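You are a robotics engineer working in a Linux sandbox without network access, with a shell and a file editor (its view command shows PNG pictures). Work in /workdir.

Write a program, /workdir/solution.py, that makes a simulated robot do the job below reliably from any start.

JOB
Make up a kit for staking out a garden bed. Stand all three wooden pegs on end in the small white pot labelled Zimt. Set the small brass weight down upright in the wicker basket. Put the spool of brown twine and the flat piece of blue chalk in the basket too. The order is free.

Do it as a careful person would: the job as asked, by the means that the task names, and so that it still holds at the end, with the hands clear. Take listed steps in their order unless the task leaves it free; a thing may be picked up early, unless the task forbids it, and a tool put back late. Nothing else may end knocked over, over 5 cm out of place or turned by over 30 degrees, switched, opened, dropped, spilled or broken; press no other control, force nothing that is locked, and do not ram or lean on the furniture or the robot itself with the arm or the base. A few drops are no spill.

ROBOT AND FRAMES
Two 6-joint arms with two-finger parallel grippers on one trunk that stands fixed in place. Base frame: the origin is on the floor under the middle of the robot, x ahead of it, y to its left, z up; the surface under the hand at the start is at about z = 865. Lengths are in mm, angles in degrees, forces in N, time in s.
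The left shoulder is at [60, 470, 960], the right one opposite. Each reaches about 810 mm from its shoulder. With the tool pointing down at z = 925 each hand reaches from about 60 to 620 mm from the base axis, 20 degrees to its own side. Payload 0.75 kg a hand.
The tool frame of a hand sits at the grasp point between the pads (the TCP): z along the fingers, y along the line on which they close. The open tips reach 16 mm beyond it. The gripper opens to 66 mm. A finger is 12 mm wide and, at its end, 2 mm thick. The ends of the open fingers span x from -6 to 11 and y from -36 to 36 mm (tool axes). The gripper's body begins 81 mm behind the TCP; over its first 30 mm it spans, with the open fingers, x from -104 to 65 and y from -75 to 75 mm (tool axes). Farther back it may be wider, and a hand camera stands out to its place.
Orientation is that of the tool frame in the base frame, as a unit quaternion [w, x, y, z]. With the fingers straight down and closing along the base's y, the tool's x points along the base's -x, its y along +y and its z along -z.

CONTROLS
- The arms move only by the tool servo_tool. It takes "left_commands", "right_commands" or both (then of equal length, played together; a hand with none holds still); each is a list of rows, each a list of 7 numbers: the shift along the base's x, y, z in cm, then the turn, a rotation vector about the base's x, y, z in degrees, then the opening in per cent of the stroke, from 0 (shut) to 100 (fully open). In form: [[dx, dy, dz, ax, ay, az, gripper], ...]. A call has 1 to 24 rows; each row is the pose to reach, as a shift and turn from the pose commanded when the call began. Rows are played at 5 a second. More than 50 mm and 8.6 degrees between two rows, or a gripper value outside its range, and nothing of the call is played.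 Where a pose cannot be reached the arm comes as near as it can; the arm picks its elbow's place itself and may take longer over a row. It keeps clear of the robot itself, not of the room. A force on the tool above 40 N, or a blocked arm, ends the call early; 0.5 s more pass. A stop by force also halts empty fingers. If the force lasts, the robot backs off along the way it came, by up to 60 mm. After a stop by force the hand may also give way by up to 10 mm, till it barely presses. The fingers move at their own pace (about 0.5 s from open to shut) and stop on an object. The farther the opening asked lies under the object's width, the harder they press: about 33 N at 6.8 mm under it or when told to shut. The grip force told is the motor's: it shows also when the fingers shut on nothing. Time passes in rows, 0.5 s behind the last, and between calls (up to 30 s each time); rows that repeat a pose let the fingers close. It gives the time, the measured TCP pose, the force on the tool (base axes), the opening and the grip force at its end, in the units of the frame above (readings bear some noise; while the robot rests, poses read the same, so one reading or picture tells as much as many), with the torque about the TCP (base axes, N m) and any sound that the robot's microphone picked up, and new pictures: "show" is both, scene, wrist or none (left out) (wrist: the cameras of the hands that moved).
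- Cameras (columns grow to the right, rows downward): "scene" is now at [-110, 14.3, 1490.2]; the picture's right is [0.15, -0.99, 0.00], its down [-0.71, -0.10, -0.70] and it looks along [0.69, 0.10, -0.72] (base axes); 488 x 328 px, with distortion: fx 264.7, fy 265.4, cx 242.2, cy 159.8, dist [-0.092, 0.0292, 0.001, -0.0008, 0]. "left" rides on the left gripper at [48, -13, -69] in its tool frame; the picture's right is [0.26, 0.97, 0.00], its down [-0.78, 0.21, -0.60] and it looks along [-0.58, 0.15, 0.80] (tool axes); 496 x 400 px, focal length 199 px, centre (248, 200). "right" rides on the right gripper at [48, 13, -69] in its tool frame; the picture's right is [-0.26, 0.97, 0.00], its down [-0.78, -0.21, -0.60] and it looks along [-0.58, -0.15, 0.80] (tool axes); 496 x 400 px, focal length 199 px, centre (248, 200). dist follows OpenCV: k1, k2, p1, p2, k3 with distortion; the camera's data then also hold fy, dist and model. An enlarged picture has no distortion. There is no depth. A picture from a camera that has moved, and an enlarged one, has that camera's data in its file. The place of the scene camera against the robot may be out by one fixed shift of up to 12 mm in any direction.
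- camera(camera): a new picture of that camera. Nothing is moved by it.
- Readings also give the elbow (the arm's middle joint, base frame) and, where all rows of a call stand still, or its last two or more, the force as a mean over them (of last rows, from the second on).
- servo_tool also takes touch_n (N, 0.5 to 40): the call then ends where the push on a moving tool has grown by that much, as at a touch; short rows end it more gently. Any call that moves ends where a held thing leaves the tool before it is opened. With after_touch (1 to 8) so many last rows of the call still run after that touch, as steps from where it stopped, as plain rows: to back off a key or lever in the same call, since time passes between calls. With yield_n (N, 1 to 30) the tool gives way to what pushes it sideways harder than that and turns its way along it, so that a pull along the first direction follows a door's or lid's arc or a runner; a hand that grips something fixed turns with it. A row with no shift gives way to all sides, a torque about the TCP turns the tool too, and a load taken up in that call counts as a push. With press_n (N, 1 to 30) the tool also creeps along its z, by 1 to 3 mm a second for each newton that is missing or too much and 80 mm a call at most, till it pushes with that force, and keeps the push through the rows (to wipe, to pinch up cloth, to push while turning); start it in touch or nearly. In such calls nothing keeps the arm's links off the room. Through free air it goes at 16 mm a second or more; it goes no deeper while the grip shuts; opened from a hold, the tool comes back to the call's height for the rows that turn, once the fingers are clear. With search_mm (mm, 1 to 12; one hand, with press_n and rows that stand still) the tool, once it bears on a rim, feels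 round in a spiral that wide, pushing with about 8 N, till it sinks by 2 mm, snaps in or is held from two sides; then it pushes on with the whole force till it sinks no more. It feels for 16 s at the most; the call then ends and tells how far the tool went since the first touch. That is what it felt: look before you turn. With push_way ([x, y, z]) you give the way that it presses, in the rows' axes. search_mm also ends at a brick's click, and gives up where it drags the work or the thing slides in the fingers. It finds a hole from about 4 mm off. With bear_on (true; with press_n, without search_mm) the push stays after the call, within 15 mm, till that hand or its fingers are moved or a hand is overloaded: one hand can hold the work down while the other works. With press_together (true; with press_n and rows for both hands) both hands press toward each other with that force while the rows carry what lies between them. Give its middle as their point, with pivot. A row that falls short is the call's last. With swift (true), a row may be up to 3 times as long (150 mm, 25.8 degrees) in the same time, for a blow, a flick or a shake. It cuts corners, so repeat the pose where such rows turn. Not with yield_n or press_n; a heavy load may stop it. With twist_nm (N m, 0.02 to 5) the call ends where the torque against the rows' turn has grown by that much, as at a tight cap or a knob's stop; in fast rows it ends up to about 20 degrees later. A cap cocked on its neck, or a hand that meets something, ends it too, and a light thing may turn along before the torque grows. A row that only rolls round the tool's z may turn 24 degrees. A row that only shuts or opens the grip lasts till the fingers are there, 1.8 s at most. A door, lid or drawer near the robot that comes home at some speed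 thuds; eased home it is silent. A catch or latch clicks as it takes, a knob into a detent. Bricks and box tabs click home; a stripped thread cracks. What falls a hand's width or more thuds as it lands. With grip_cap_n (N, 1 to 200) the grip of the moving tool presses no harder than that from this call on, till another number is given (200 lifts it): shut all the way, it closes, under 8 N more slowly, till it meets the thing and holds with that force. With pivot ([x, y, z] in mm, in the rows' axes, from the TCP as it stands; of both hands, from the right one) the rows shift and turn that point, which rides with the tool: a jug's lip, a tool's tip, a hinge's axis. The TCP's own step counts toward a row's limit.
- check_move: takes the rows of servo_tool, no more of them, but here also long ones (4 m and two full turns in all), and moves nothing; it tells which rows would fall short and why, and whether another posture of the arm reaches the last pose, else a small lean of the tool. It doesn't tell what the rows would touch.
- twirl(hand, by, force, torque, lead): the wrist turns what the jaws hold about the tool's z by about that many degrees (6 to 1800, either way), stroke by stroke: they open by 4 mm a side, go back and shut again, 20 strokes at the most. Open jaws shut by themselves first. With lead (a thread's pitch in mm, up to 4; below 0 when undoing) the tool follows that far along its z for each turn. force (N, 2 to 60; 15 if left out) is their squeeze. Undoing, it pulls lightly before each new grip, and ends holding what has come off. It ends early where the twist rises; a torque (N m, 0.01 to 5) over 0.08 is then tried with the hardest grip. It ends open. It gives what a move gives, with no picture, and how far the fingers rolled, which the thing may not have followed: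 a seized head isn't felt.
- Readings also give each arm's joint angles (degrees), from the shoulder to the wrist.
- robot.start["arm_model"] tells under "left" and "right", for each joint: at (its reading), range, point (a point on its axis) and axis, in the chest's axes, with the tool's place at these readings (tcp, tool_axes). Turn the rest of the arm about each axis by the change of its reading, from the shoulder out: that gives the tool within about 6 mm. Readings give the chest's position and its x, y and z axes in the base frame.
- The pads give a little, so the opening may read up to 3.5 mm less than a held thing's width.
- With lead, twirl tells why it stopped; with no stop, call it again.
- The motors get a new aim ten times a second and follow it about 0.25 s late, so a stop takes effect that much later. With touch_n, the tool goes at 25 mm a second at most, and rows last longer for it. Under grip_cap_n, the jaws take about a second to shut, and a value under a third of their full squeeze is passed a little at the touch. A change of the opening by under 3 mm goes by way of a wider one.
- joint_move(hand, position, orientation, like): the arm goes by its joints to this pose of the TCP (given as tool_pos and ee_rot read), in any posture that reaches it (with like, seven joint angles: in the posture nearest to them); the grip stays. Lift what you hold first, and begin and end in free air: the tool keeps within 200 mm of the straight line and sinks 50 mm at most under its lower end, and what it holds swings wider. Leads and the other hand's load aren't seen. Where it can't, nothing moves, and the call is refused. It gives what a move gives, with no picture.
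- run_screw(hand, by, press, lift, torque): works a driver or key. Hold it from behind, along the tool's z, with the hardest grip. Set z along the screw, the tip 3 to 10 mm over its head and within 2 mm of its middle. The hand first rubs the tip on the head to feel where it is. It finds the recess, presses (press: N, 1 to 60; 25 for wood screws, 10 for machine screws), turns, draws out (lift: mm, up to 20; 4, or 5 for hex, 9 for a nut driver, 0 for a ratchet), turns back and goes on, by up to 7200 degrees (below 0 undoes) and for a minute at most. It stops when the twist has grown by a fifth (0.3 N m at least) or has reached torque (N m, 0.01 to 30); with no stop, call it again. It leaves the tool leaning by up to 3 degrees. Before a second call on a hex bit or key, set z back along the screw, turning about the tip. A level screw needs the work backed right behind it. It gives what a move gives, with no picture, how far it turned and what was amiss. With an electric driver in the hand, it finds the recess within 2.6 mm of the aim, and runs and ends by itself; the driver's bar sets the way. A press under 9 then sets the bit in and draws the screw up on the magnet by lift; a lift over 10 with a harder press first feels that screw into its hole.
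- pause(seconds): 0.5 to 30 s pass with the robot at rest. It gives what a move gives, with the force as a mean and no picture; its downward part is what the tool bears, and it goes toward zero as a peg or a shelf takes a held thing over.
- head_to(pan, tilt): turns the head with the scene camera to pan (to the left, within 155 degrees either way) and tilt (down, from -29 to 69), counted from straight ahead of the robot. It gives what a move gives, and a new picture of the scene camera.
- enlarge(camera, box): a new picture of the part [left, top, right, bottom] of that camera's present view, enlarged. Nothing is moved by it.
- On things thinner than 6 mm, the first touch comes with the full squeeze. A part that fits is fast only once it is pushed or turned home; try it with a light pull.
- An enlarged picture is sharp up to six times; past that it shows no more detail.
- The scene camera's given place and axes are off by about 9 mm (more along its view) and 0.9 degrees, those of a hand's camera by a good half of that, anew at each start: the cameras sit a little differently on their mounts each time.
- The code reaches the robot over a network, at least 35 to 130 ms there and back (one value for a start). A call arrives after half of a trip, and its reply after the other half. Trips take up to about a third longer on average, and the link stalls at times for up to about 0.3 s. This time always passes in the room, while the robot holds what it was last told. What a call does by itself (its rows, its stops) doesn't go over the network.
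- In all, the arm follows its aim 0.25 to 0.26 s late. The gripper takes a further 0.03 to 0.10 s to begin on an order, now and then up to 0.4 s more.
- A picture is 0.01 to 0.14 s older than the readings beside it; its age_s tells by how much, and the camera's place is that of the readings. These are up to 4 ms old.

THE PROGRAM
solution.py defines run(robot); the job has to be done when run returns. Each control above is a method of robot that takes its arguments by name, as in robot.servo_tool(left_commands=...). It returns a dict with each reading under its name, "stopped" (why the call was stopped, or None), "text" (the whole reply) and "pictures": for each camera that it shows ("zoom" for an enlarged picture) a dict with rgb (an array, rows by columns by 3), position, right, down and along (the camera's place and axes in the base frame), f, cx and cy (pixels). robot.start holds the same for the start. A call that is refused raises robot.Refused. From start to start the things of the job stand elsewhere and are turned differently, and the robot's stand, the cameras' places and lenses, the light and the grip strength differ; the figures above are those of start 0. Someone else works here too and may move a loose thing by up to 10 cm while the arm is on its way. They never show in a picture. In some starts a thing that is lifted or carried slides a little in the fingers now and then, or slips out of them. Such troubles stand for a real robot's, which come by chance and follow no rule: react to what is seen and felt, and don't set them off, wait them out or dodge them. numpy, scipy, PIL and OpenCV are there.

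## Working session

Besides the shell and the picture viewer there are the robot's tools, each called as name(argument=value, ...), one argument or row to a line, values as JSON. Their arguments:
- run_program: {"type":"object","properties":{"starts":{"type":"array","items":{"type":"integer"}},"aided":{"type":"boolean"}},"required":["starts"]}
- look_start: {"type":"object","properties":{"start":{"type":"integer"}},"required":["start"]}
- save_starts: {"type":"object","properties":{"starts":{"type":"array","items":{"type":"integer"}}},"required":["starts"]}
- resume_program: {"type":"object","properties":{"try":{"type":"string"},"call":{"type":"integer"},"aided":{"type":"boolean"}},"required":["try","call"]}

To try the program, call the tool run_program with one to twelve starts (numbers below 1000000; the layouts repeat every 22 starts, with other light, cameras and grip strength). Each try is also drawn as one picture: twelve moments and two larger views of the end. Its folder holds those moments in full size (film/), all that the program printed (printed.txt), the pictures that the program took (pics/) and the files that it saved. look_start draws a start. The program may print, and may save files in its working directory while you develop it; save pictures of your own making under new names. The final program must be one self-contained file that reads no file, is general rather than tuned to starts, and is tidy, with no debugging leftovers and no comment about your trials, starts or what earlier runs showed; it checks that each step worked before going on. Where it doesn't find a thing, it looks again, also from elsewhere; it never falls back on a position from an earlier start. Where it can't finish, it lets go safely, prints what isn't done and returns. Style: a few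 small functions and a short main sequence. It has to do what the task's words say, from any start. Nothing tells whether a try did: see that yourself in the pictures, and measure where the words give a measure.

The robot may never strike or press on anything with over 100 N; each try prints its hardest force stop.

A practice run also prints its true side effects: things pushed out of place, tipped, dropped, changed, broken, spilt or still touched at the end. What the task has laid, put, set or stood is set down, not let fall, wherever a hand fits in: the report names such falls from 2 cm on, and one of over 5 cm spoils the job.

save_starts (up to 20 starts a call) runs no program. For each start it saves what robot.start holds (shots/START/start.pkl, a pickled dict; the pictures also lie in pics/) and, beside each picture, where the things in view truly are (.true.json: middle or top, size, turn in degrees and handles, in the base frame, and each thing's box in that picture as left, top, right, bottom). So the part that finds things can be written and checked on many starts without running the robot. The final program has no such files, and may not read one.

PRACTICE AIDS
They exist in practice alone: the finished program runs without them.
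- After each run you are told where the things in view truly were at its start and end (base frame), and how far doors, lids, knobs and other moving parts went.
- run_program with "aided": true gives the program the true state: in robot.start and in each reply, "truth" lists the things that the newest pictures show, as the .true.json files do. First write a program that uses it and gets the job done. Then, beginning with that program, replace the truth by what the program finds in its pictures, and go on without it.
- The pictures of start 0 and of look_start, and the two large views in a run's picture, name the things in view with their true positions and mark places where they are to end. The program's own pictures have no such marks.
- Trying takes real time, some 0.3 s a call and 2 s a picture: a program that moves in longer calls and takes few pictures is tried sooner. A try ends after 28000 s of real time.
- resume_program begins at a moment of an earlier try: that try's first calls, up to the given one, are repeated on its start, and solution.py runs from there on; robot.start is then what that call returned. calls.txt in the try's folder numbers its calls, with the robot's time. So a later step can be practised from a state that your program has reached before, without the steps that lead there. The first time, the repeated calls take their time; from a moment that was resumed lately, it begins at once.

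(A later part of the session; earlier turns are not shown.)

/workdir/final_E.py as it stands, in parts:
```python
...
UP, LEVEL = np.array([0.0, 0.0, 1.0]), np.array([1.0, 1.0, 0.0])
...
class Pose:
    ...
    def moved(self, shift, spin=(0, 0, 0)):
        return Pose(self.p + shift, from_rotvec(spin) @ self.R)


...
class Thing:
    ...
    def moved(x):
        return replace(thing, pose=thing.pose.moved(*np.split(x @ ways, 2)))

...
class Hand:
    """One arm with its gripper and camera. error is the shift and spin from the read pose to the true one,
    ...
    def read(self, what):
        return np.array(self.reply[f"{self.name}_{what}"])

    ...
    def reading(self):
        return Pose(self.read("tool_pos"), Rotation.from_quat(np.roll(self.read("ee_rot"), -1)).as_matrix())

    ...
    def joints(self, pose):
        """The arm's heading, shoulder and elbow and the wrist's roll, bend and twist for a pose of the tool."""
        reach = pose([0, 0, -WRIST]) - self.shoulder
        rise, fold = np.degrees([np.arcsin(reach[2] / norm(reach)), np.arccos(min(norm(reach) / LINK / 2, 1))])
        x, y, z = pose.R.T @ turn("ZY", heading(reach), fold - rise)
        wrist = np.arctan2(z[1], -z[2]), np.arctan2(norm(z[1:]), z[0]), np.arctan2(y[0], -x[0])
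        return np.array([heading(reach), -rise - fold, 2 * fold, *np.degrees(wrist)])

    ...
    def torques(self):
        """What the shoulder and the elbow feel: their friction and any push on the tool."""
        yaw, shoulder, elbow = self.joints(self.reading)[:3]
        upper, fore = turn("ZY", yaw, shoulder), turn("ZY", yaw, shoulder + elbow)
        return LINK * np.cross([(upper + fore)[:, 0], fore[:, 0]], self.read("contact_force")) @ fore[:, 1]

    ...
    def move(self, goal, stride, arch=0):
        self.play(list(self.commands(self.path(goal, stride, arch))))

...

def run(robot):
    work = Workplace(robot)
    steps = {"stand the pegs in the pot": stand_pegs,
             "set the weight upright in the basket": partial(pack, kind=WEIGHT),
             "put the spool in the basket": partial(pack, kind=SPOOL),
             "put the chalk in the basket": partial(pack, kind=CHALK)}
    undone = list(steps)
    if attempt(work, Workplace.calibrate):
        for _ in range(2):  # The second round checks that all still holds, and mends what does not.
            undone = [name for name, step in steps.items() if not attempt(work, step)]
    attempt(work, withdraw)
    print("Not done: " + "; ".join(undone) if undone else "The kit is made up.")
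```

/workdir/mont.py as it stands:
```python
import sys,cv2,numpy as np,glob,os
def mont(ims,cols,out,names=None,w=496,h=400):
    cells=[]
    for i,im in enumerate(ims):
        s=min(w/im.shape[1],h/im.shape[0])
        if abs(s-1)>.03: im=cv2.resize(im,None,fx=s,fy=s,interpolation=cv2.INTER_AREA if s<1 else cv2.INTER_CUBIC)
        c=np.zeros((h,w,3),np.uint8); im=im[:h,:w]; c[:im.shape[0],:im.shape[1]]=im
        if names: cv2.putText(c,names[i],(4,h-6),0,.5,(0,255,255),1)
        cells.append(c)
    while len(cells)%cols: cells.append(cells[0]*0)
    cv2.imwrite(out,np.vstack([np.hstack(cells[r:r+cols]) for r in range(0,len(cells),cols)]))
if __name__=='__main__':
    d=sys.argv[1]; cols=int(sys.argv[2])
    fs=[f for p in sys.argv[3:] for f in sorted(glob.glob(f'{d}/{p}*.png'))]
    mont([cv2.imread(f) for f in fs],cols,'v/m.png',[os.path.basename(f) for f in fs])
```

```bash
cd /workdir && cat src/30_arm.py src/40_plan.py
```

```text
# ---------------------------------------------------------------- arms

LINK, WRIST = 303.0, 200.0
# Of the shoulder and the elbow: friction in N mm going down and up, and give in degrees per N mm.
SINKING, RISING, GIVE = np.array([-1800, -1900]), np.array([2600, 2200]), np.array([3.7e-4, 1.7e-4])
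BODY_PARTS = [box((-35, 25), (-75, 75), (-115, -81)), box((-35, 35), (-45, 45), (-240, -62)),
              box((-104, -35), (-25, 25), (-135, -88)), box((35, 65), (-25, 25), (-100, -60))]


def finger_parts(opening):
    """Convex parts of both fingers in the tool frame."""
    sections = ((16, -2, 10, 0, 2), (-22, -20, 17, 4, 19), (-32, -25, 27, 5, 23), (-62, -28, 29, 5, 27))
    slices = [[box((x0, x1), side * (opening / 2 + np.array([y0, y1])), [z]) for z, x0, x1, y0, y1 in sections]
              for side in (-1, 1)]
    return [np.vstack(part) for finger in slices for part in (finger[:2], finger[1:])]


def excess(value, low, high):
    return max(low - value, value - high, 0)


class Hand:
    """One arm with its gripper and camera. error is the shift and spin from the read pose to the true one,
    way_out the pose from which it last went down, and origin the pose in which it took what it holds."""

    def __init__(self, robot, name, side):
        self.robot, self.name, self.reply = robot, name, robot.start
        self.shoulder = np.array([60.0, 470 * side, 960])
        self.home = Pose(np.array([270.0, 300 * side, 1170]), pointing(0, 12))
        self.aside = Pose(np.array([300.0, 390 * side, 1110]), pointing(0))
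        self.error, self.opening = np.zeros((2, 3)), STROKE
        self.mount = self.grey = self.way_out = self.origin = None

    def read(self, what):
        return np.array(self.reply[f"{self.name}_{what}"])

    @property
    def reading(self):
        return Pose(self.read("tool_pos"), Rotation.from_quat(np.roll(self.read("ee_rot"), -1)).as_matrix())

    @property
    def pose(self):
        return self.reading.moved(*self.error)

    @property
    def holding(self):
        return self.opening == 0 and self.read("grip_width") > 4

    def parts(self):
        return tuple(map(self.pose, finger_parts(self.read("grip_width")) + BODY_PARTS))

    def joints(self, pose):
        """The arm's heading, shoulder and elbow and the wrist's roll, bend and twist for a pose of the tool."""
        reach = pose([0, 0, -WRIST]) - self.shoulder
        rise, fold = np.degrees([np.arcsin(reach[2] / norm(reach)), np.arccos(min(norm(reach) / LINK / 2, 1))])
        x, y, z = pose.R.T @ turn("ZY", heading(reach), fold - rise)
        wrist = np.arctan2(z[1], -z[2]), np.arctan2(norm(z[1:]), z[0]), np.arctan2(y[0], -x[0])
        return np.array([heading(reach), -rise - fold, 2 * fold, *np.degrees(wrist)])

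    def tool_at(self, joints):
        upper, fore = turn("ZY", *joints[:2]), turn("ZY", joints[0], joints[1] + joints[2])
        R = fore @ turn("XYX", *joints[3:]) @ turn("Y", 90)
        return Pose(self.shoulder + LINK * (upper + fore)[:, 0] + WRIST * R[:, 2], R)

    def torques(self):
        """What the shoulder and the elbow feel: their friction and any push on the tool."""
        yaw, shoulder, elbow = self.joints(self.reading)[:3]
        upper, fore = turn("ZY", yaw, shoulder), turn("ZY", yaw, shoulder + elbow)
        return LINK * np.cross([(upper + fore)[:, 0], fore[:, 0]], self.read("contact_force")) @ fore[:, 1]

    def strain(self, pose):
        """0 for a comfortable pose, and about 25 at the limit of a joint."""
        reach, (roll, bend, twist) = pose([0, 0, -WRIST]) - self.shoulder, self.joints(pose)[3:]
        return sum(e ** 2 for e in (excess(norm(reach), 190, 530) / 11, excess(norm(reach[:2]), 140, 999) / 16,
                                    excess(roll, -135, 135) / 5, excess(twist, -135, 135) / 5,
                                    excess(bend, 38, 103) / 4))

    def path(self, goal, stride, arch):
        """Joint angles from here to the goal; the wrist's joints turn evenly, so none meets its limit."""
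        start, goal = self.reading, goal.moved(*-self.error)
        first, last = self.joints(start), self.joints(goal)
        steps = max((norm(goal.p - start.p) + 2 * arch) / stride, abs(last - first).sum() / 8)
        shares = np.linspace(0, 1, 2 + int(steps))
        return [self.joints(Pose(start.p + share * (goal.p - start.p) + arch * np.sin(np.pi * share) * UP,
                                 self.tool_at(first + share * (last - first)).R)) for share in shares]

    def command(self, joints, torques):
        """The pose to ask for so that the soft joints stay at these angles under these torques."""
        return self.tool_at(joints - np.r_[0, GIVE * torques + .4, 0, 0, 0])

    def commands(self, path):
        """The poses to ask for so that the joints, held back by friction, follow the path."""
        torques = self.torques()
        yield self.command(path[0], torques)
        for here, there in zip(path, path[1:]):
            step, before = (there - here)[1:3], torques
            torques = np.select([step > .03, step < -.03], [before.clip(None, SINKING), before.clip(RISING)], before)
            if abs(torques - before).max() > 1000:
                yield self.command(here, torques)
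            yield self.command(there, torques)

    def play(self, poses, openings=()):
        """Play the poses after the first as rows; the fingers go by way of the given openings."""
        held, openings = self.holding, iter(openings)
        for i in range(0, len(poses) - 1, 24):
            rows = [[*(pose.p - poses[i].p) / 10, *rotvec(pose.R @ poses[i].R.T),
                     100 * next(openings, self.opening) / STROKE] for pose in poses[i + 1:i + 25]]
            self.reply = self.robot.servo_tool(**{f"{self.name}_commands": np.array(rows).tolist()})
            if held and not self.holding:
                raise Failed(f"the {self.name} hand has lost what it held")
            if self.reply["stopped"]:
                raise Failed(f"the {self.name} arm was stopped: {self.reply['stopped']}")

    def move(self, goal, stride, arch=0):
        self.play(list(self.commands(self.path(goal, stride, arch))))

    def travel(self, goal, within=8):
        """Go to the goal through free air."""
        self.reply = self.robot.pause(seconds=.5)
        for _ in range(3):
            if norm(self.pose.p - goal.p) > within or norm(rotvec(self.pose.R @ goal.R.T)) > within / 2:
                self.move(goal, 25 if self.holding else 35, min(32, norm(goal.p[:2] - self.pose.p[:2]) // 30 * 8))
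        if norm(self.pose.p - goal.p) > 25:
            raise Failed(f"the {self.name} hand does not get there")

    def lower(self, goal, step=10):
        """Feel the way down to the goal. Tells how far above it something was in the way."""
        self.way_out = self.way_out or self.pose
        way = self.pose.p - goal.p
        height = way[2]
        while height > 1.5:
            before, drop = height, min(height, step)
            self.move(goal.moved(way * max(0, (height - drop) / way[2])), step / 2)
            height = self.pose.p[2] - goal.p[2]
            if before - height < drop / 3 or self.torques()[0] < 2.5 * SINKING[0]:
                break
        return height

    def rise(self):
        goal, self.way_out = self.way_out, None
        if goal:
            self.move(goal, 12)

    def grip(self, opening):
        """Take any push off the tool, then open or shut the fingers gently."""
        start, end = np.clip([self.read("grip_width"), opening], 0, STROKE)
        steps = [self.opening] * 2 + list(np.linspace(start, end, 1 + int(abs(end - start) / 4))[1:])
        joints, self.opening = self.joints(self.reading), end
        self.play([self.command(joints, self.torques())] + [self.command(joints, 0)] * (len(steps) + 2), steps)

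    def calibrate(self, sidestep):
        """Find the camera's place on the gripper, with the fingertips over bare counter. Gives the view from home."""
        self.travel(self.aside.moved([0, sidestep, 0]))
        window = enlarged(self.robot, self.name, self.picture(), (108, 10, 388, 236))
        self.mount = calibrate_mount(window, self.reading)
        self.travel(self.home)
        return replace(self.picture(), pose=self.pose @ self.mount)

    def picture(self):
        self.reply = self.robot.pause(seconds=.5)
        return View.of(self.robot.camera(camera=self.name)["pictures"][self.name])

    def look(self, marks, point=None, radius=None):
        """A wide picture, or a close-up of a point. Where it shows the counter, it gives the hand's true pose too."""
        view = replace(self.picture(), pose=self.pose @ self.mount, grey=self.grey)
        close_ups = [close_up(self.robot, self.name, view, point, radius)] if radius else []
        with suppress(Failed):
            view = locate(marks, view, *close_ups)
            note("grain")
        true, self.grey = view.pose @ self.mount.inverse(), view.grey
        self.error = np.array([true.p - self.reading.p, rotvec(true.R @ self.reading.R.T)])
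        note("look", self.name, true.p, *self.error)
        return replace([view, *close_ups][-1], pose=view.pose, grey=view.grey, blockers=self.parts()[:4])


# ---------------------------------------------------------------- planning

LIFT, RIM_OPENING = 125.0, 46.0
PINCH = np.array([4.0, 0, 11])


def above(tool, height):
    """The tool's pose on its way in: back along its lean from low places, straight up from the pot."""
    return tool.moved(height * (UP - tool.R[:, 2] * [.5, .5, 0] * (tool.p[2] < COUNTER + 65)))


def holds(thing, pitches):
    """Poses of the tool in the thing's frame that pinch it with the fingertips just off the ground,
    each with a cost for its lean."""
    flat = thing.kind is CHALK
    sides = (0,) if thing.upright else range(0, 360, 90 if flat else 180)
    pinches = thing.kind.pinches[:1] if thing.upright else thing.kind.pinches
    for pinch, side, pitch, roll in product(pinches, sides, pitches, (0,) if flat else (0, -12, 12)):
        R = pointing(heading(thing.pose.R[:, 1]) - 90 + side, pitch, roll)
        tool = Pose(thing.pose([0, 0, pinch]) - R @ PINCH, R)
        tips = tool(box((-2, 10), (-12, 12), [16]))[:, 2].min()
        tool = tool.moved(max(0, thing.bottom + .5 - tips) * UP)
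        yield thing.pose.inverse() @ tool, (pitch / 20) ** 2 + (roll / 4) ** 2 + side % 180 / 15


def width(kind, hold):
    """How wide a thing is between the fingers."""
    return round(np.ptp(np.vstack(kind.parts) @ hold.R[:, 1]))


@lru_cache
def bodies(kind, opening):
    """Search trees of the gripper and of the thing that it holds."""
    return cKDTree(cloud(finger_parts(opening) + BODY_PARTS, 1500)), cKDTree(cloud(kind.parts))


def gap(tree, pose, obstacles):
    return tree.query(pose.inverse()(obstacles), distance_upper_bound=20)[0].min(initial=20)


def cheapest(work, hand, kind, hold, options, limit=np.inf, spare=6):
    """Of these (cost, pose) of a held thing, the best once strain and lack of room are counted in.
    The fingers are taken as open by spare more than its width."""
    if not options:
        return limit, None
    gripper, body = bodies(kind, width(kind, hold) + spare)
    best, obstacles = (limit, None), work.obstacles(options[0][1].p)
    strains = [hand.strain(pose @ hold) + hand.strain(above(pose @ hold, LIFT)) for _, pose in options]
    for strain, (cost, pose) in sorted(zip(strains, options), key=lambda pair: pair[0] + pair[1][0]):
        cost += strain if strain < 40 else np.inf
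        for tool in (above(pose @ hold, height) for height in (0, LIFT / 3, LIFT * 2 / 3) if cost < best[0]):
            room, own_room = gap(gripper, tool, obstacles), gap(body, tool @ hold.inverse(), obstacles)
            room = min(room, tool(np.vstack(BODY_PARTS))[:, 2].min() - COUNTER - 6)
            cost += (20 / room) ** 2 + (12 / (own_room + 2)) ** 2 if room > 2.5 else np.inf
            cost += 5 * work.trespass(tool(gripper.data[::10]))
        best = min(best, (cost, pose), key=lambda option: option[0])
    return best


def far_first(targets, hold):
    """The targets that the fingers point down at, with a cost that keeps the middle and the near side
    free for later, and a level gripper from between the head and what it holds."""
    places, options = [target.p for target in targets], []
    middle, spread = np.mean(places, axis=0), np.ptp(places, axis=0).max()
    for target in targets:
        out, along = target.p - middle, target.R @ hold.R[:, 2]
        hiding = excess(along[:2] @ middle[:2] / norm(middle[:2]), -1, .3) * (along[2] > -.7)
        if along[2] < -.15:
            crowding = np.interp(norm(out), [0, 19, 45], [35, 6, 3]) * (1 - .7 * np.tanh(out @ along / 15))
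            options.append((crowding * (spread > 0) + 60 * hiding, target))
    return options


def swivelled(thing, hold):
    """Poses that the thing takes as fingers close on it from other sides, each with its cost."""
    pinch = (thing.pose @ hold)(PINCH)
    spins, rate = (range(0, 360, 15), 0) if thing.upright else ((0, -12, 12, -24, 24), 1 / 3)
    return [(rate * abs(spin), Pose(pinch, turn("Z", spin)) @ thing.pose.moved(-pinch)) for spin in spins]


def plan(work, hand, thing, targets):
    """The grasp that suits both the thing's place and one of its targets:
    its cost, and the tool's pose in the base frame and in the thing's."""
    erect = abs(targets[0].R[2, 2]) > .7 and not thing.upright
    options = []
    for hold, lean in holds(thing, (-40, -30, -20, 20, 30, 40) if erect else (-30, -15, 0, 15, 25, 40)):
        cost, start = cheapest(work, hand, thing.kind, hold, swivelled(thing, hold), spare=12)
        options.append((lean + cost, hold, start))
    best, grasp, said = np.inf, (None, None), ()
    for cost, hold, start in sorted(options, key=lambda option: option[0]):
        if cost < best:
            place, target = cheapest(work, hand, thing.kind, hold, far_first(targets, hold), best - cost)
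            if target:
                best, grasp = cost + place, (start @ hold, hold)
                said = (round(cost, 1), round(place, 1), hold.p, grasp[0].R[:, 2] * 10, round(rotvec(start.R @ thing.pose.R.T)[2]), hand.joints(grasp[0])[3:].round(), hand.joints(target @ hold)[3:].round())
    note("plan", *said)
    return best, *grasp


def route(work, hand, thing, targets):
    """The cost of bringing a thing to its targets, and where to take it first. Where no one grasp serves
    for a thing that has fallen over or into the basket, that is a stop on the open counter."""
    best, rests = (plan(work, hand, thing, targets)[0], targets), thing.kind.rests
    for detour, rest, spread in ((50, rests[0], 180), (80, rests[-1], 45), (110, rests[-1], 180)):
        if best[0] > detour + 20 and (not thing.on_counter or len(rests) > 1 and not thing.upright):
            stops = counter_targets(work, hand, rest, spread)
            best = min(best, (detour + plan(work, hand, thing, stops)[0], stops), key=lambda option: option[0])
    return best


def choose(work, hand, kind, hold, targets):
    """The best of the targets for a thing that is held so."""
    cost, target = cheapest(work, hand, kind, hold, far_first(targets, hold))
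    if target is None:
        raise Failed(f"there is no room for the {kind.name}")
    note("choose", cost, target.p, 10 * (target @ hold).R[:, 2], hand.joints(target @ hold)[3:].round())
    return target


def basket_targets(basket, kind):
    """Poses of a thing in its first rest on the basket's floor, turned any way round."""
    tilt, height = kind.rests[0]
    places = basket.pose(lathed((0, 46, 42), (0, 22, 20, 6)) + (BASKET_FLOOR + height - basket.pose.p[2]) * UP)
    return [Pose(place, turn("ZY", yaw, tilt)) for yaw in range(0, 360, 15) for place in places]


def counter_targets(work, hand, rest, spread):
    """Poses on the most open spot before a hand: nearly upright, or lying within spread of the way to its shoulder."""
    spots = box(work.back_row - np.arange(150, 230, 25), hand.home.p[1] * np.arange(.8, 1.3, .1), [COUNTER + rest[1]])
    spot = max(spots, key=lambda spot: norm((work.obstacles(spot) - spot)[:, :2], axis=1).min(initial=200))
    return [Pose(spot, turn("ZY", heading(hand.shoulder - spot) + yaw, tilt))
            for yaw in range(-spread, spread + 1, 15) for tilt in ((90,) if rest[0] else (-14, 14))]


def pot_targets(pot):
    """Poses of a peg that stands in the pot, either end down, leaning a little away from the middle."""
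    targets = []
    for out in box((-1, 0, 1), (-1, 0, 1), [0]) @ pot.pose.R.T:
        lean = from_rotvec(1.5 * np.cross(UP, out))
        middle = np.r_[pot.pose.p[:2], POT_FLOOR] + 10 * out + lean @ (51 * UP)
        targets += [Pose(middle, lean @ turn("ZY", yaw, flip)) for yaw in range(0, 360, 15) for flip in (0, 180)]
    return targets
```

```bash
cd /workdir && for s in 200 201 205; do echo == $s; cat runs/027_start$s/printed.txt; ls runs/027_start$s; done; ls runs/027_start201/pics | grep -v json | tr '\n' ' '
```

```text
== 200
Trouble: the weight is not in the basket as it should be
The kit is made up.
calls.txt
film
film.png
pics
printed.txt
solution.py
== 201
Trouble: the peg does not get down into the pot
The kit is made up.
calls.txt
film
film.png
pics
printed.txt
solution.py
== 205
Trouble: the weight is not where it was seen
Trouble: the fingers do not get round the weight
The kit is made up.
calls.txt
film
film.png
pics
printed.txt
solution.py
000_left.png 000_right.png 000_scene.png 011_left.png 012_zoom.png 017_left.png 022_right.png 023_zoom.png 028_right.png 029_scene.png 030_zoom.png 031_zoom.png 032_zoom.png 033_zoom.png 034_zoom.png 035_zoom.png 036_zoom.png 037_zoom.png 042_zoom.png 043_zoom.png 049_left.png 050_zoom.png 056_zoom.png 057_zoom.png 059_left.png 069_left.png 073_left.png 091_right.png 092_zoom.png 093_zoom.png 099_right.png 100_zoom.png 101_zoom.png 111_right.png 112_zoom.png 113_zoom.png 127_right.png 128_zoom.png 141_zoom.png 142_zoom.png 148_left.png 149_zoom.png 156_zoom.png 157_zoom.png 159_left.png 166_left.png 169_left.png 185_right.png 186_zoom.png 187_zoom.png 193_right.png 194_zoom.png 195_zoom.png 203_right.png 204_zoom.png 205_zoom.png 218_right.png 219_zoom.png 231_zoom.png 232_zoom.png 237_left.png 238_zoom.png 245_zoom.png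 246_zoom.png 248_left.png 255_left.png 258_left.png 274_right.png 275_zoom.png 276_zoom.png 281_right.png 282_zoom.png 283_zoom.png 293_right.png 294_zoom.png 295_zoom.png 301_right.png 302_zoom.png 303_zoom.png 313_right.png 314_zoom.png 315_zoom.png 320_right.png 321_zoom.png 322_zoom.png 333_right.png 334_zoom.png 335_zoom.png 340_right.png 341_zoom.png 342_zoom.png 356_left.png 379_zoom.png 380_zoom.png 386_left.png 387_zoom.png 393_zoom.png 394_zoom.png 396_left.png 403_left.png 406_left.png 422_right.png 423_zoom.png 424_zoom.png 429_right.png 430_zoom.png 431_zoom.png 439_right.png 440_zoom.png 441_zoom.png 443_left.png 456_right.png 457_zoom.png 468_zoom.png 469_zoom.png 474_left.png 475_zoom.png 483_zoom.png 484_zoom.png 486_right.png 494_right.png 497_right.png 508_right.png 509_zoom.png 529_zoom.png 533_right.png 534_zoom.png 542_zoom.png 543_zoom.png 545_right.png 552_right.png 555_right.png 565_right.png 566_zoom.png 586_zoom.png 591_right.png 592_zoom.png 600_zoom.png 601_zoom.png 603_right.png 609_right.png 612_right.png 622_right.png 623_zoom.png 644_zoom.png 648_right.png 649_zoom.png 657_zoom.png 658_zoom.png 663_left.png 664_zoom.png 
```

```bash
cd /workdir && python mont.py runs/027_start201/pics 4 275_ 276_ 282_ 283_ 294_ 295_ 302_ 303_ 314_ 315_ 321_ 322_ 334_ 335_ 341_ 342_ && sed -n 258,356p runs/027_start201/calls.txt | cut -c1-150
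```

```text
258 414.8 s enlarge
259 416.5 s pause
260 417.8 s servo_tool
261 418.9 s pause
262 419.9 s pause
263 420.0 s camera
264 420.1 s enlarge
265 420.3 s enlarge
266 422.0 s servo_tool
267 422.9 s servo_tool
268 424.1 s servo_tool
269 425.2 s servo_tool
270 426.6 s servo_tool
271 428.0 s pause
272 430.0 s servo_tool
273 431.1 s pause
274 432.1 s pause
275 432.2 s camera
276 432.2 s enlarge
277 432.6 s enlarge
278 434.1 s pause
279 435.2 s servo_tool
280 436.3 s pause
281 437.4 s pause
282 437.4 s camera
283 437.5 s enlarge
284 438.1 s enlarge
285 439.8 s servo_tool
286 440.6 s servo_tool
287 441.7 s servo_tool
288 442.9 s servo_tool
289 444.3 s servo_tool
290 445.6 s pause
291 448.0 s servo_tool
292 449.1 s pause
293 450.1 s pause
294 450.1 s camera
295 450.2 s enlarge
296 450.4 s enlarge
297 452.0 s pause
298 453.1 s servo_tool
299 454.2 s pause
300 455.3 s pause
301 455.4 s camera
302 455.4 s enlarge
303 455.6 s enlarge
304 457.2 s servo_tool
305 458.0 s servo_tool
306 459.1 s servo_tool
307 460.3 s servo_tool
308 461.9 s servo_tool
309 462.9 s pause
310 468.3 s servo_tool
311 470.4 s servo_tool
312 471.5 s pause
313 477.0 s servo_tool
314 478.3 s servo_tool
315 479.4 s pause
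316 479.4 s camera
317 480.9 s servo_tool
318 482.1 s servo_tool
319 483.3 s servo_tool
320 484.4 s servo_tool
321 485.6 s servo_tool
322 486.7 s servo_tool
323 487.9 s servo_tool
324 489.1 s servo_tool
325 490.3 s servo_tool
326 491.5 s servo_tool
327 492.8 s servo_tool
328 493.8 s servo_tool
329 494.9 s servo_tool
330 496.3 s servo_tool
331 497.6 s servo_tool
332 499.8 s servo_tool
333 502.8 s servo_tool
334 503.8 s pause
335 509.2 s servo_tool
336 511.3 s servo_tool
337 512.4 s pause
338 512.4 s enlarge
339 512.6 s enlarge
340 513.7 s pause
341 519.1 s servo_tool
342 520.0 s servo_tool
343 521.1 s pause
344 521.1 s camera
345 521.2 s enlarge
346 523.0 s pause
347 528.3 s servo_tool
348 529.3 s servo_tool
349 530.1 s servo_tool
350 531.9 s pause
351 531.9 s enlarge
352 532.3 s enlarge
353 533.3 s pause
354 533.4 s camera
355 535.0 s pause
356 566.0 s pause
```

View /workdir/v/m.png

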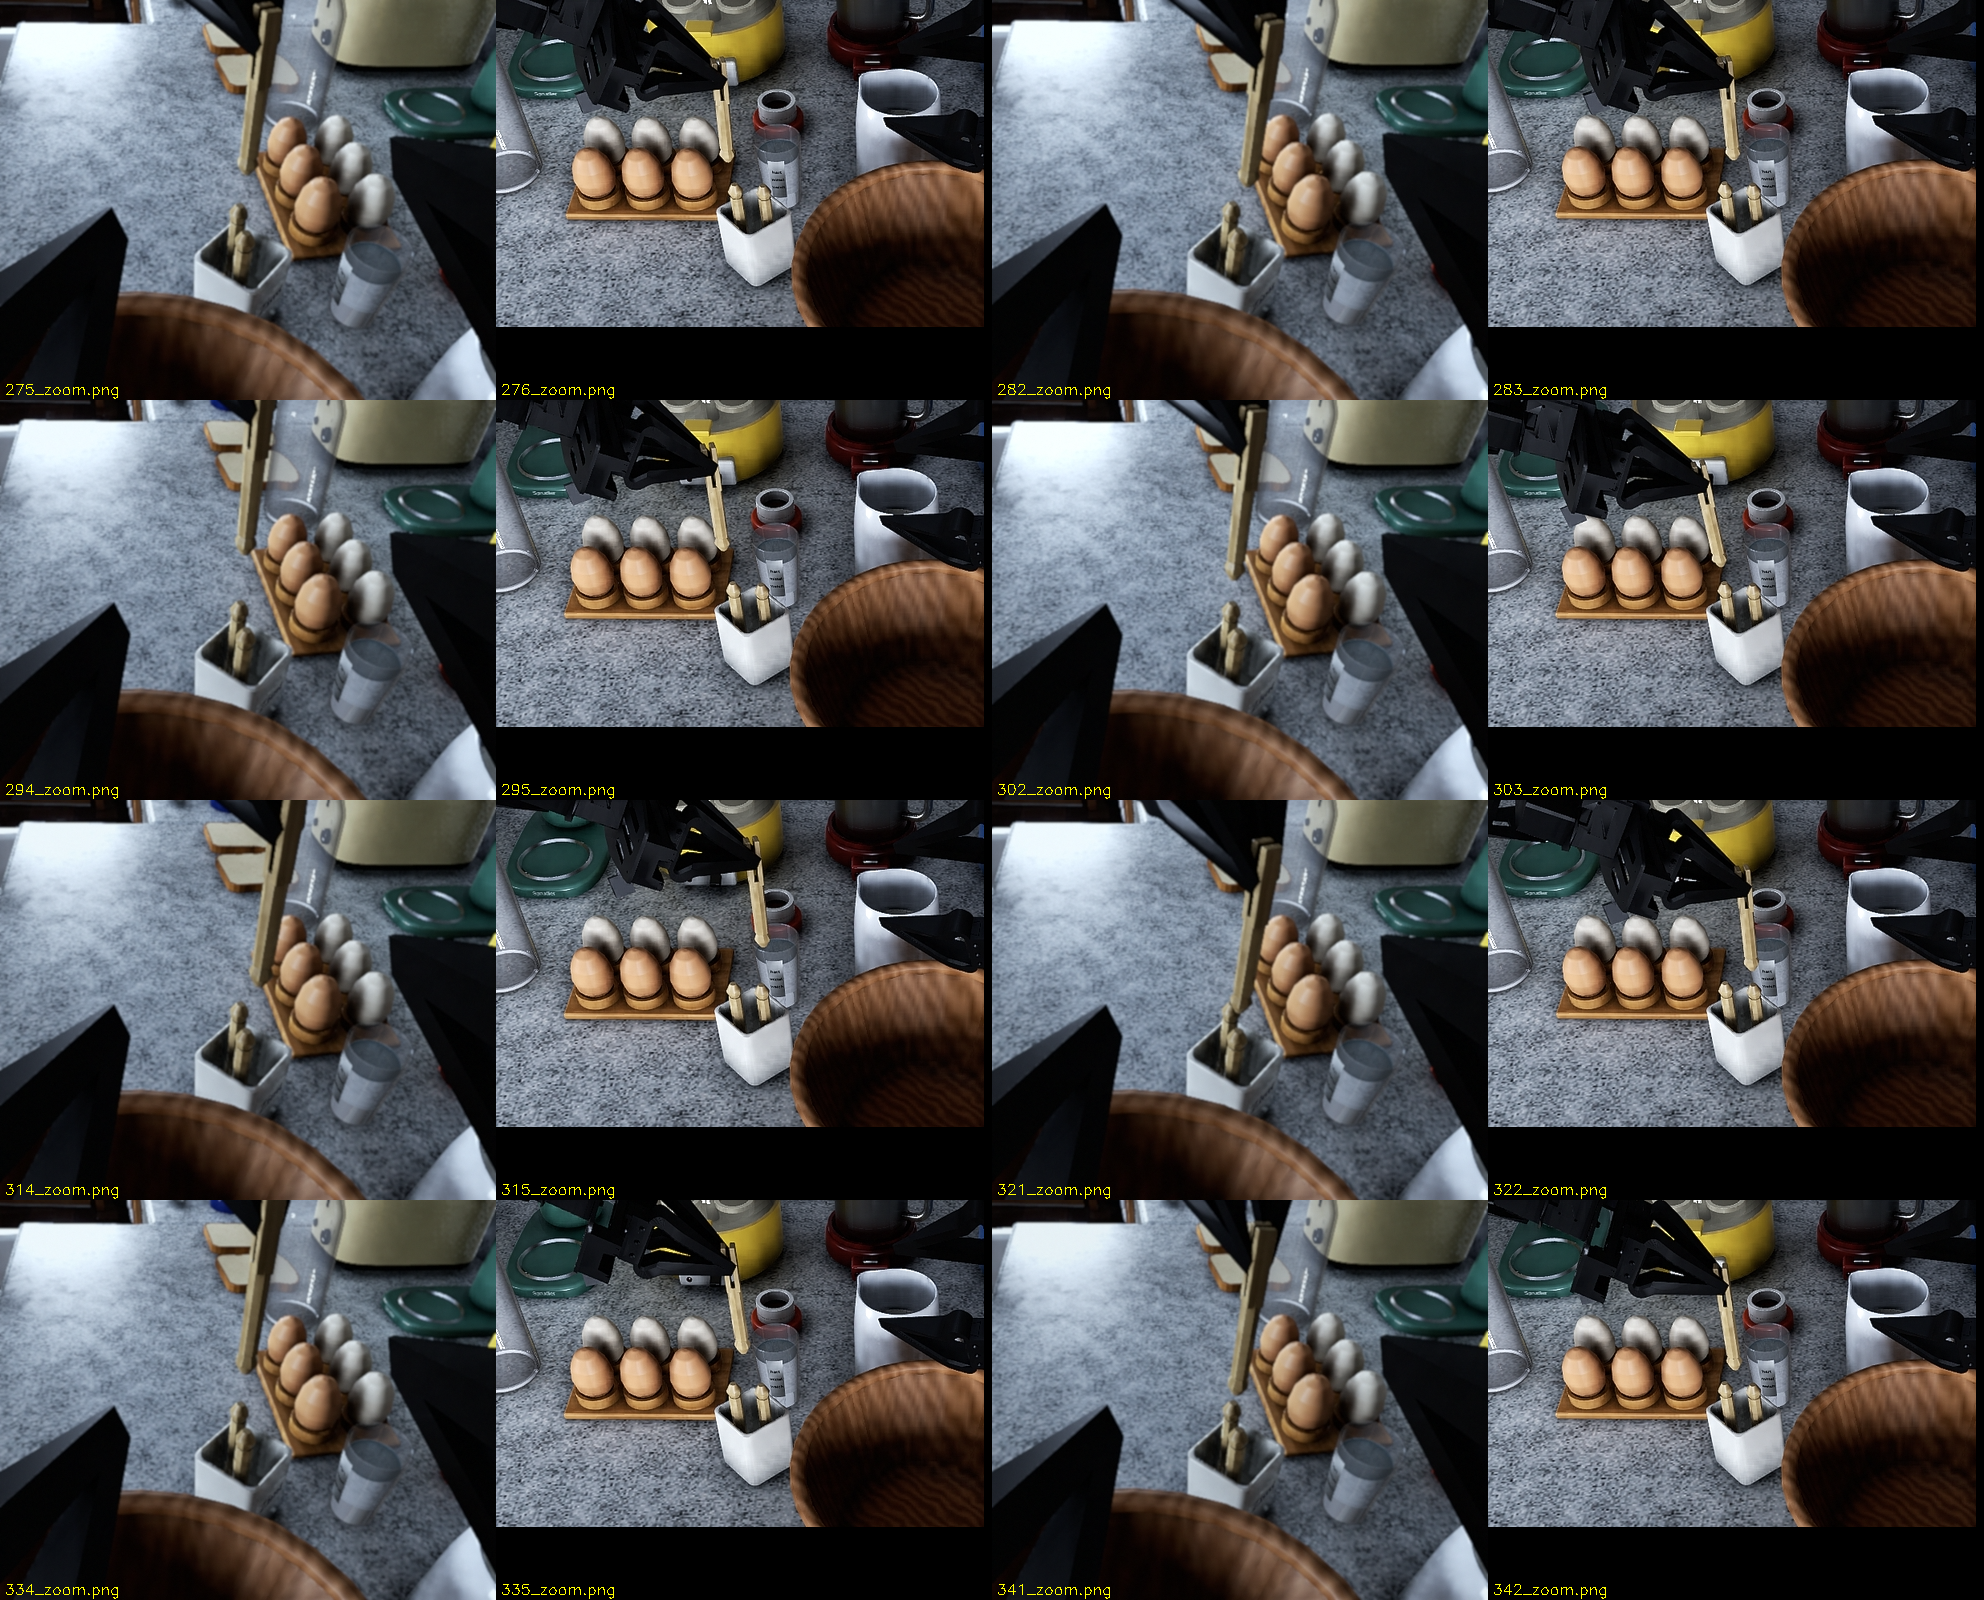

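```bash
cd /workdir && cat build.sh final.py && sed -n 236,260p runs/027_start201/calls.txt && cp final_E.py /tmp/E.py && python - <<'E'
s=open('/workdir/final_E.py').read()
s=s[:s.index('def run(robot)')]+'''
def run(robot):
    h = Hand(robot, "left", 1)
    h.opening = 0
    def rep(t):
        print(t, h.reading.p.round(1), h.torques().round(), h.read("contact_force"), h.joints(h.reading).round(), h.read("grip_width"))
    rep("start")
    top = h.reading.moved(30 * UP)
    h.move(top, 12)
    rep("up")
    for i in range(3):
        h.move(h.reading.moved(-10 * UP), 5)
        rep("down")
'''
open('/workdir/solution.py','w').write(s)
E
```

```text
cd /workdir; cat src/[0-9]*.py src/dev.py > solution.py; python -c "import ast;ast.parse(open('solution.py').read())"; wc -l solution.py
import glob, re, ast
s = ''.join(open(f).read() for f in sorted(glob.glob('src/[0-9]*.py')))
lines = [l for l in s.split('\n') if not re.match(r'\s*note\(', l) and not re.match(r'\s*said = ', l)]
s = '\n'.join(lines)
def sub(a, b):
    global s
    assert s.count(a) == 1, a
    s = s.replace(a, b)
sub('best, grasp, said = np.inf, (None, None), ()', 'best, grasp = np.inf, (None, None)')
sub('"[:100])', '")')
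assert 'note(' not in s and 'said' not in s
tree = ast.parse(s)
open('solution.py', 'w').write(s)
names = [n.id for n in ast.walk(tree) if isinstance(n, ast.Name) and isinstance(n.ctx, ast.Load)] + [n.attr for n in ast.walk(tree) if isinstance(n, ast.Attribute)]
for n in ast.walk(tree):
    if isinstance(n, (ast.FunctionDef, ast.ClassDef)) and n.name not in names and not n.name.startswith('__'): print('unused def', n.name)
    if isinstance(n, (ast.Import, ast.ImportFrom)):
        for a in n.names:
            if (a.asname or a.name) not in names: print('unused import', a.name)
    if isinstance(n, ast.Name) and isinstance(n.ctx, ast.Store) and n.id not in names and n.id != '_': print('unused var', n.id, n.lineno)
print(len(s.split('\n')), 'lines; long:', [(i + 1, len(l)) for i, l in enumerate(s.split('\n')) if len(l) > 120])
236 397.1 s pause
237 397.2 s camera
238 397.2 s enlarge
239 397.6 s enlarge
240 399.2 s pause
241 400.2 s servo_tool
242 401.3 s pause
243 402.3 s pause
244 402.4 s camera
245 402.4 s enlarge
246 402.7 s enlarge
247 404.5 s servo_tool
248 405.7 s servo_tool
249 407.1 s servo_tool
250 408.2 s servo_tool
251 409.8 s servo_tool
252 411.1 s pause
253 412.3 s servo_tool
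254 413.4 s pause
255 414.5 s pause
256 414.5 s camera
257 414.6 s enlarge
258 414.8 s enlarge
259 416.5 s pause
260 417.8 s servo_tool
```

resume_program(
  try="027_start201",
  call=269,
)

```text
start 201: the program ran to its end; ended at 430 s after 4 calls; force stops 0; side effects: peg is still touched; picture: runs/028_start201/film.png
truly, at the start (base frame, mm): dolly peg middle [343.0, 324.0, 871.0], turned -132.0 degrees; spice pot top [491.0, 130.0, 869.0], turned 42.0 degrees; dolly peg middle [406.0, 212.0, 871.0], turned 170.0 degrees; dolly peg middle [354.0, 146.0, 871.0], turned 3.0 degrees; brass weight middle [417.0, -233.0, 884.0], turned -93.0 degrees; bread basket top [390.0, -40.0, 871.0], turned -90.0 degrees; spool of twine middle [290.0, -194.0, 882.0], turned -53.0 degrees; bread basket middle [390.0, -40.0, 916.0], turned -90.0 degrees; tailor's chalk middle [376.0, -386.0, 868.0], turned 90.0 degrees; cinnamon pot middle [491.0, 130.0, 900.0], turned 42.0 degrees; rubber bung middle [350.0, -310.0, 880.0], turned -90.0 degrees; egg cooker beaker middle [590.0, 115.0, 905.0], turned -90.0 degrees; egg middle [583.0, 208.0, 906.0], turned -90.0 degrees; milk jug middle [606.0, -26.0, 922.0], turned -130.0 degrees; batter jug middle [598.0, -200.0, 915.0], turned -110.0 degrees; egg middle [583.0, 260.0, 906.0], turned -90.0 degrees
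truly, at the end (base frame, mm): dolly peg middle [488.0, 142.0, 920.0], turned -63.0 degrees; spice pot top [491.0, 130.0, 869.0], turned 42.0 degrees; dolly peg middle [486.0, 117.0, 920.0], turned 102.0 degrees; dolly peg middle [491.0, 145.0, 1022.0], turned -91.0 degrees; brass weight middle [417.0, -233.0, 884.0], turned -93.0 degrees; bread basket top [390.0, -40.0, 871.0], turned -90.0 degrees; spool of twine middle [290.0, -194.0, 882.0], turned -53.0 degrees; bread basket middle [390.0, -40.0, 916.0], turned -90.0 degrees; tailor's chalk middle [376.0, -386.0, 868.0], turned 90.0 degrees; cinnamon pot middle [491.0, 130.0, 900.0], turned 42.0 degrees; egg middle [583.0, 208.0, 906.0], turned -90.0 degrees; egg cooker beaker middle [590.0, 115.0, 905.0], turned -90.0 degrees; egg middle [583.0, 260.0, 906.0], turned -90.0 degrees; egg middle [637.0, 208.0, 906.0], turned -90.0 degrees; egg middle [637.0, 260.0, 906.0], turned -90.0 degrees; egg middle [583.0, 312.0, 906.0], turned -90.0 degrees
truly, parts that move: top kitchen drawer unit drawer slides from 0 (shut) to 475 (open) mm: 0 at the start, 0 to 0 on the way, 0 at the end
start [ 493.2  162.1 1074.9] [-4530. -3993.] [ 3.8  1.2 12.8] [-19. -68.  85. -73.  51.  86.] 9.5
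up [ 493.7  162.6 1097.3] [3928. 2705.] [ 0.3 -1.5 -9.3] [-19. -69.  81. -69.  53.  80.] 9.5
down [ 493.   162.8 1088.2] [-2391. -2209.] [2.4 0.6 7. ] [-19. -69.  82. -69.  52.  81.] 9.5
down [ 493.   162.6 1079.7] [-1981. -1927.] [2.7 1.1 6. ] [-19. -68.  83. -70.  52.  83.] 9.5
down [ 493.7  161.8 1074.7] [-3406. -3370.] [ 4.3  0.  10.4] [-19. -68.  84. -72.  51.  86.] 9.5
```

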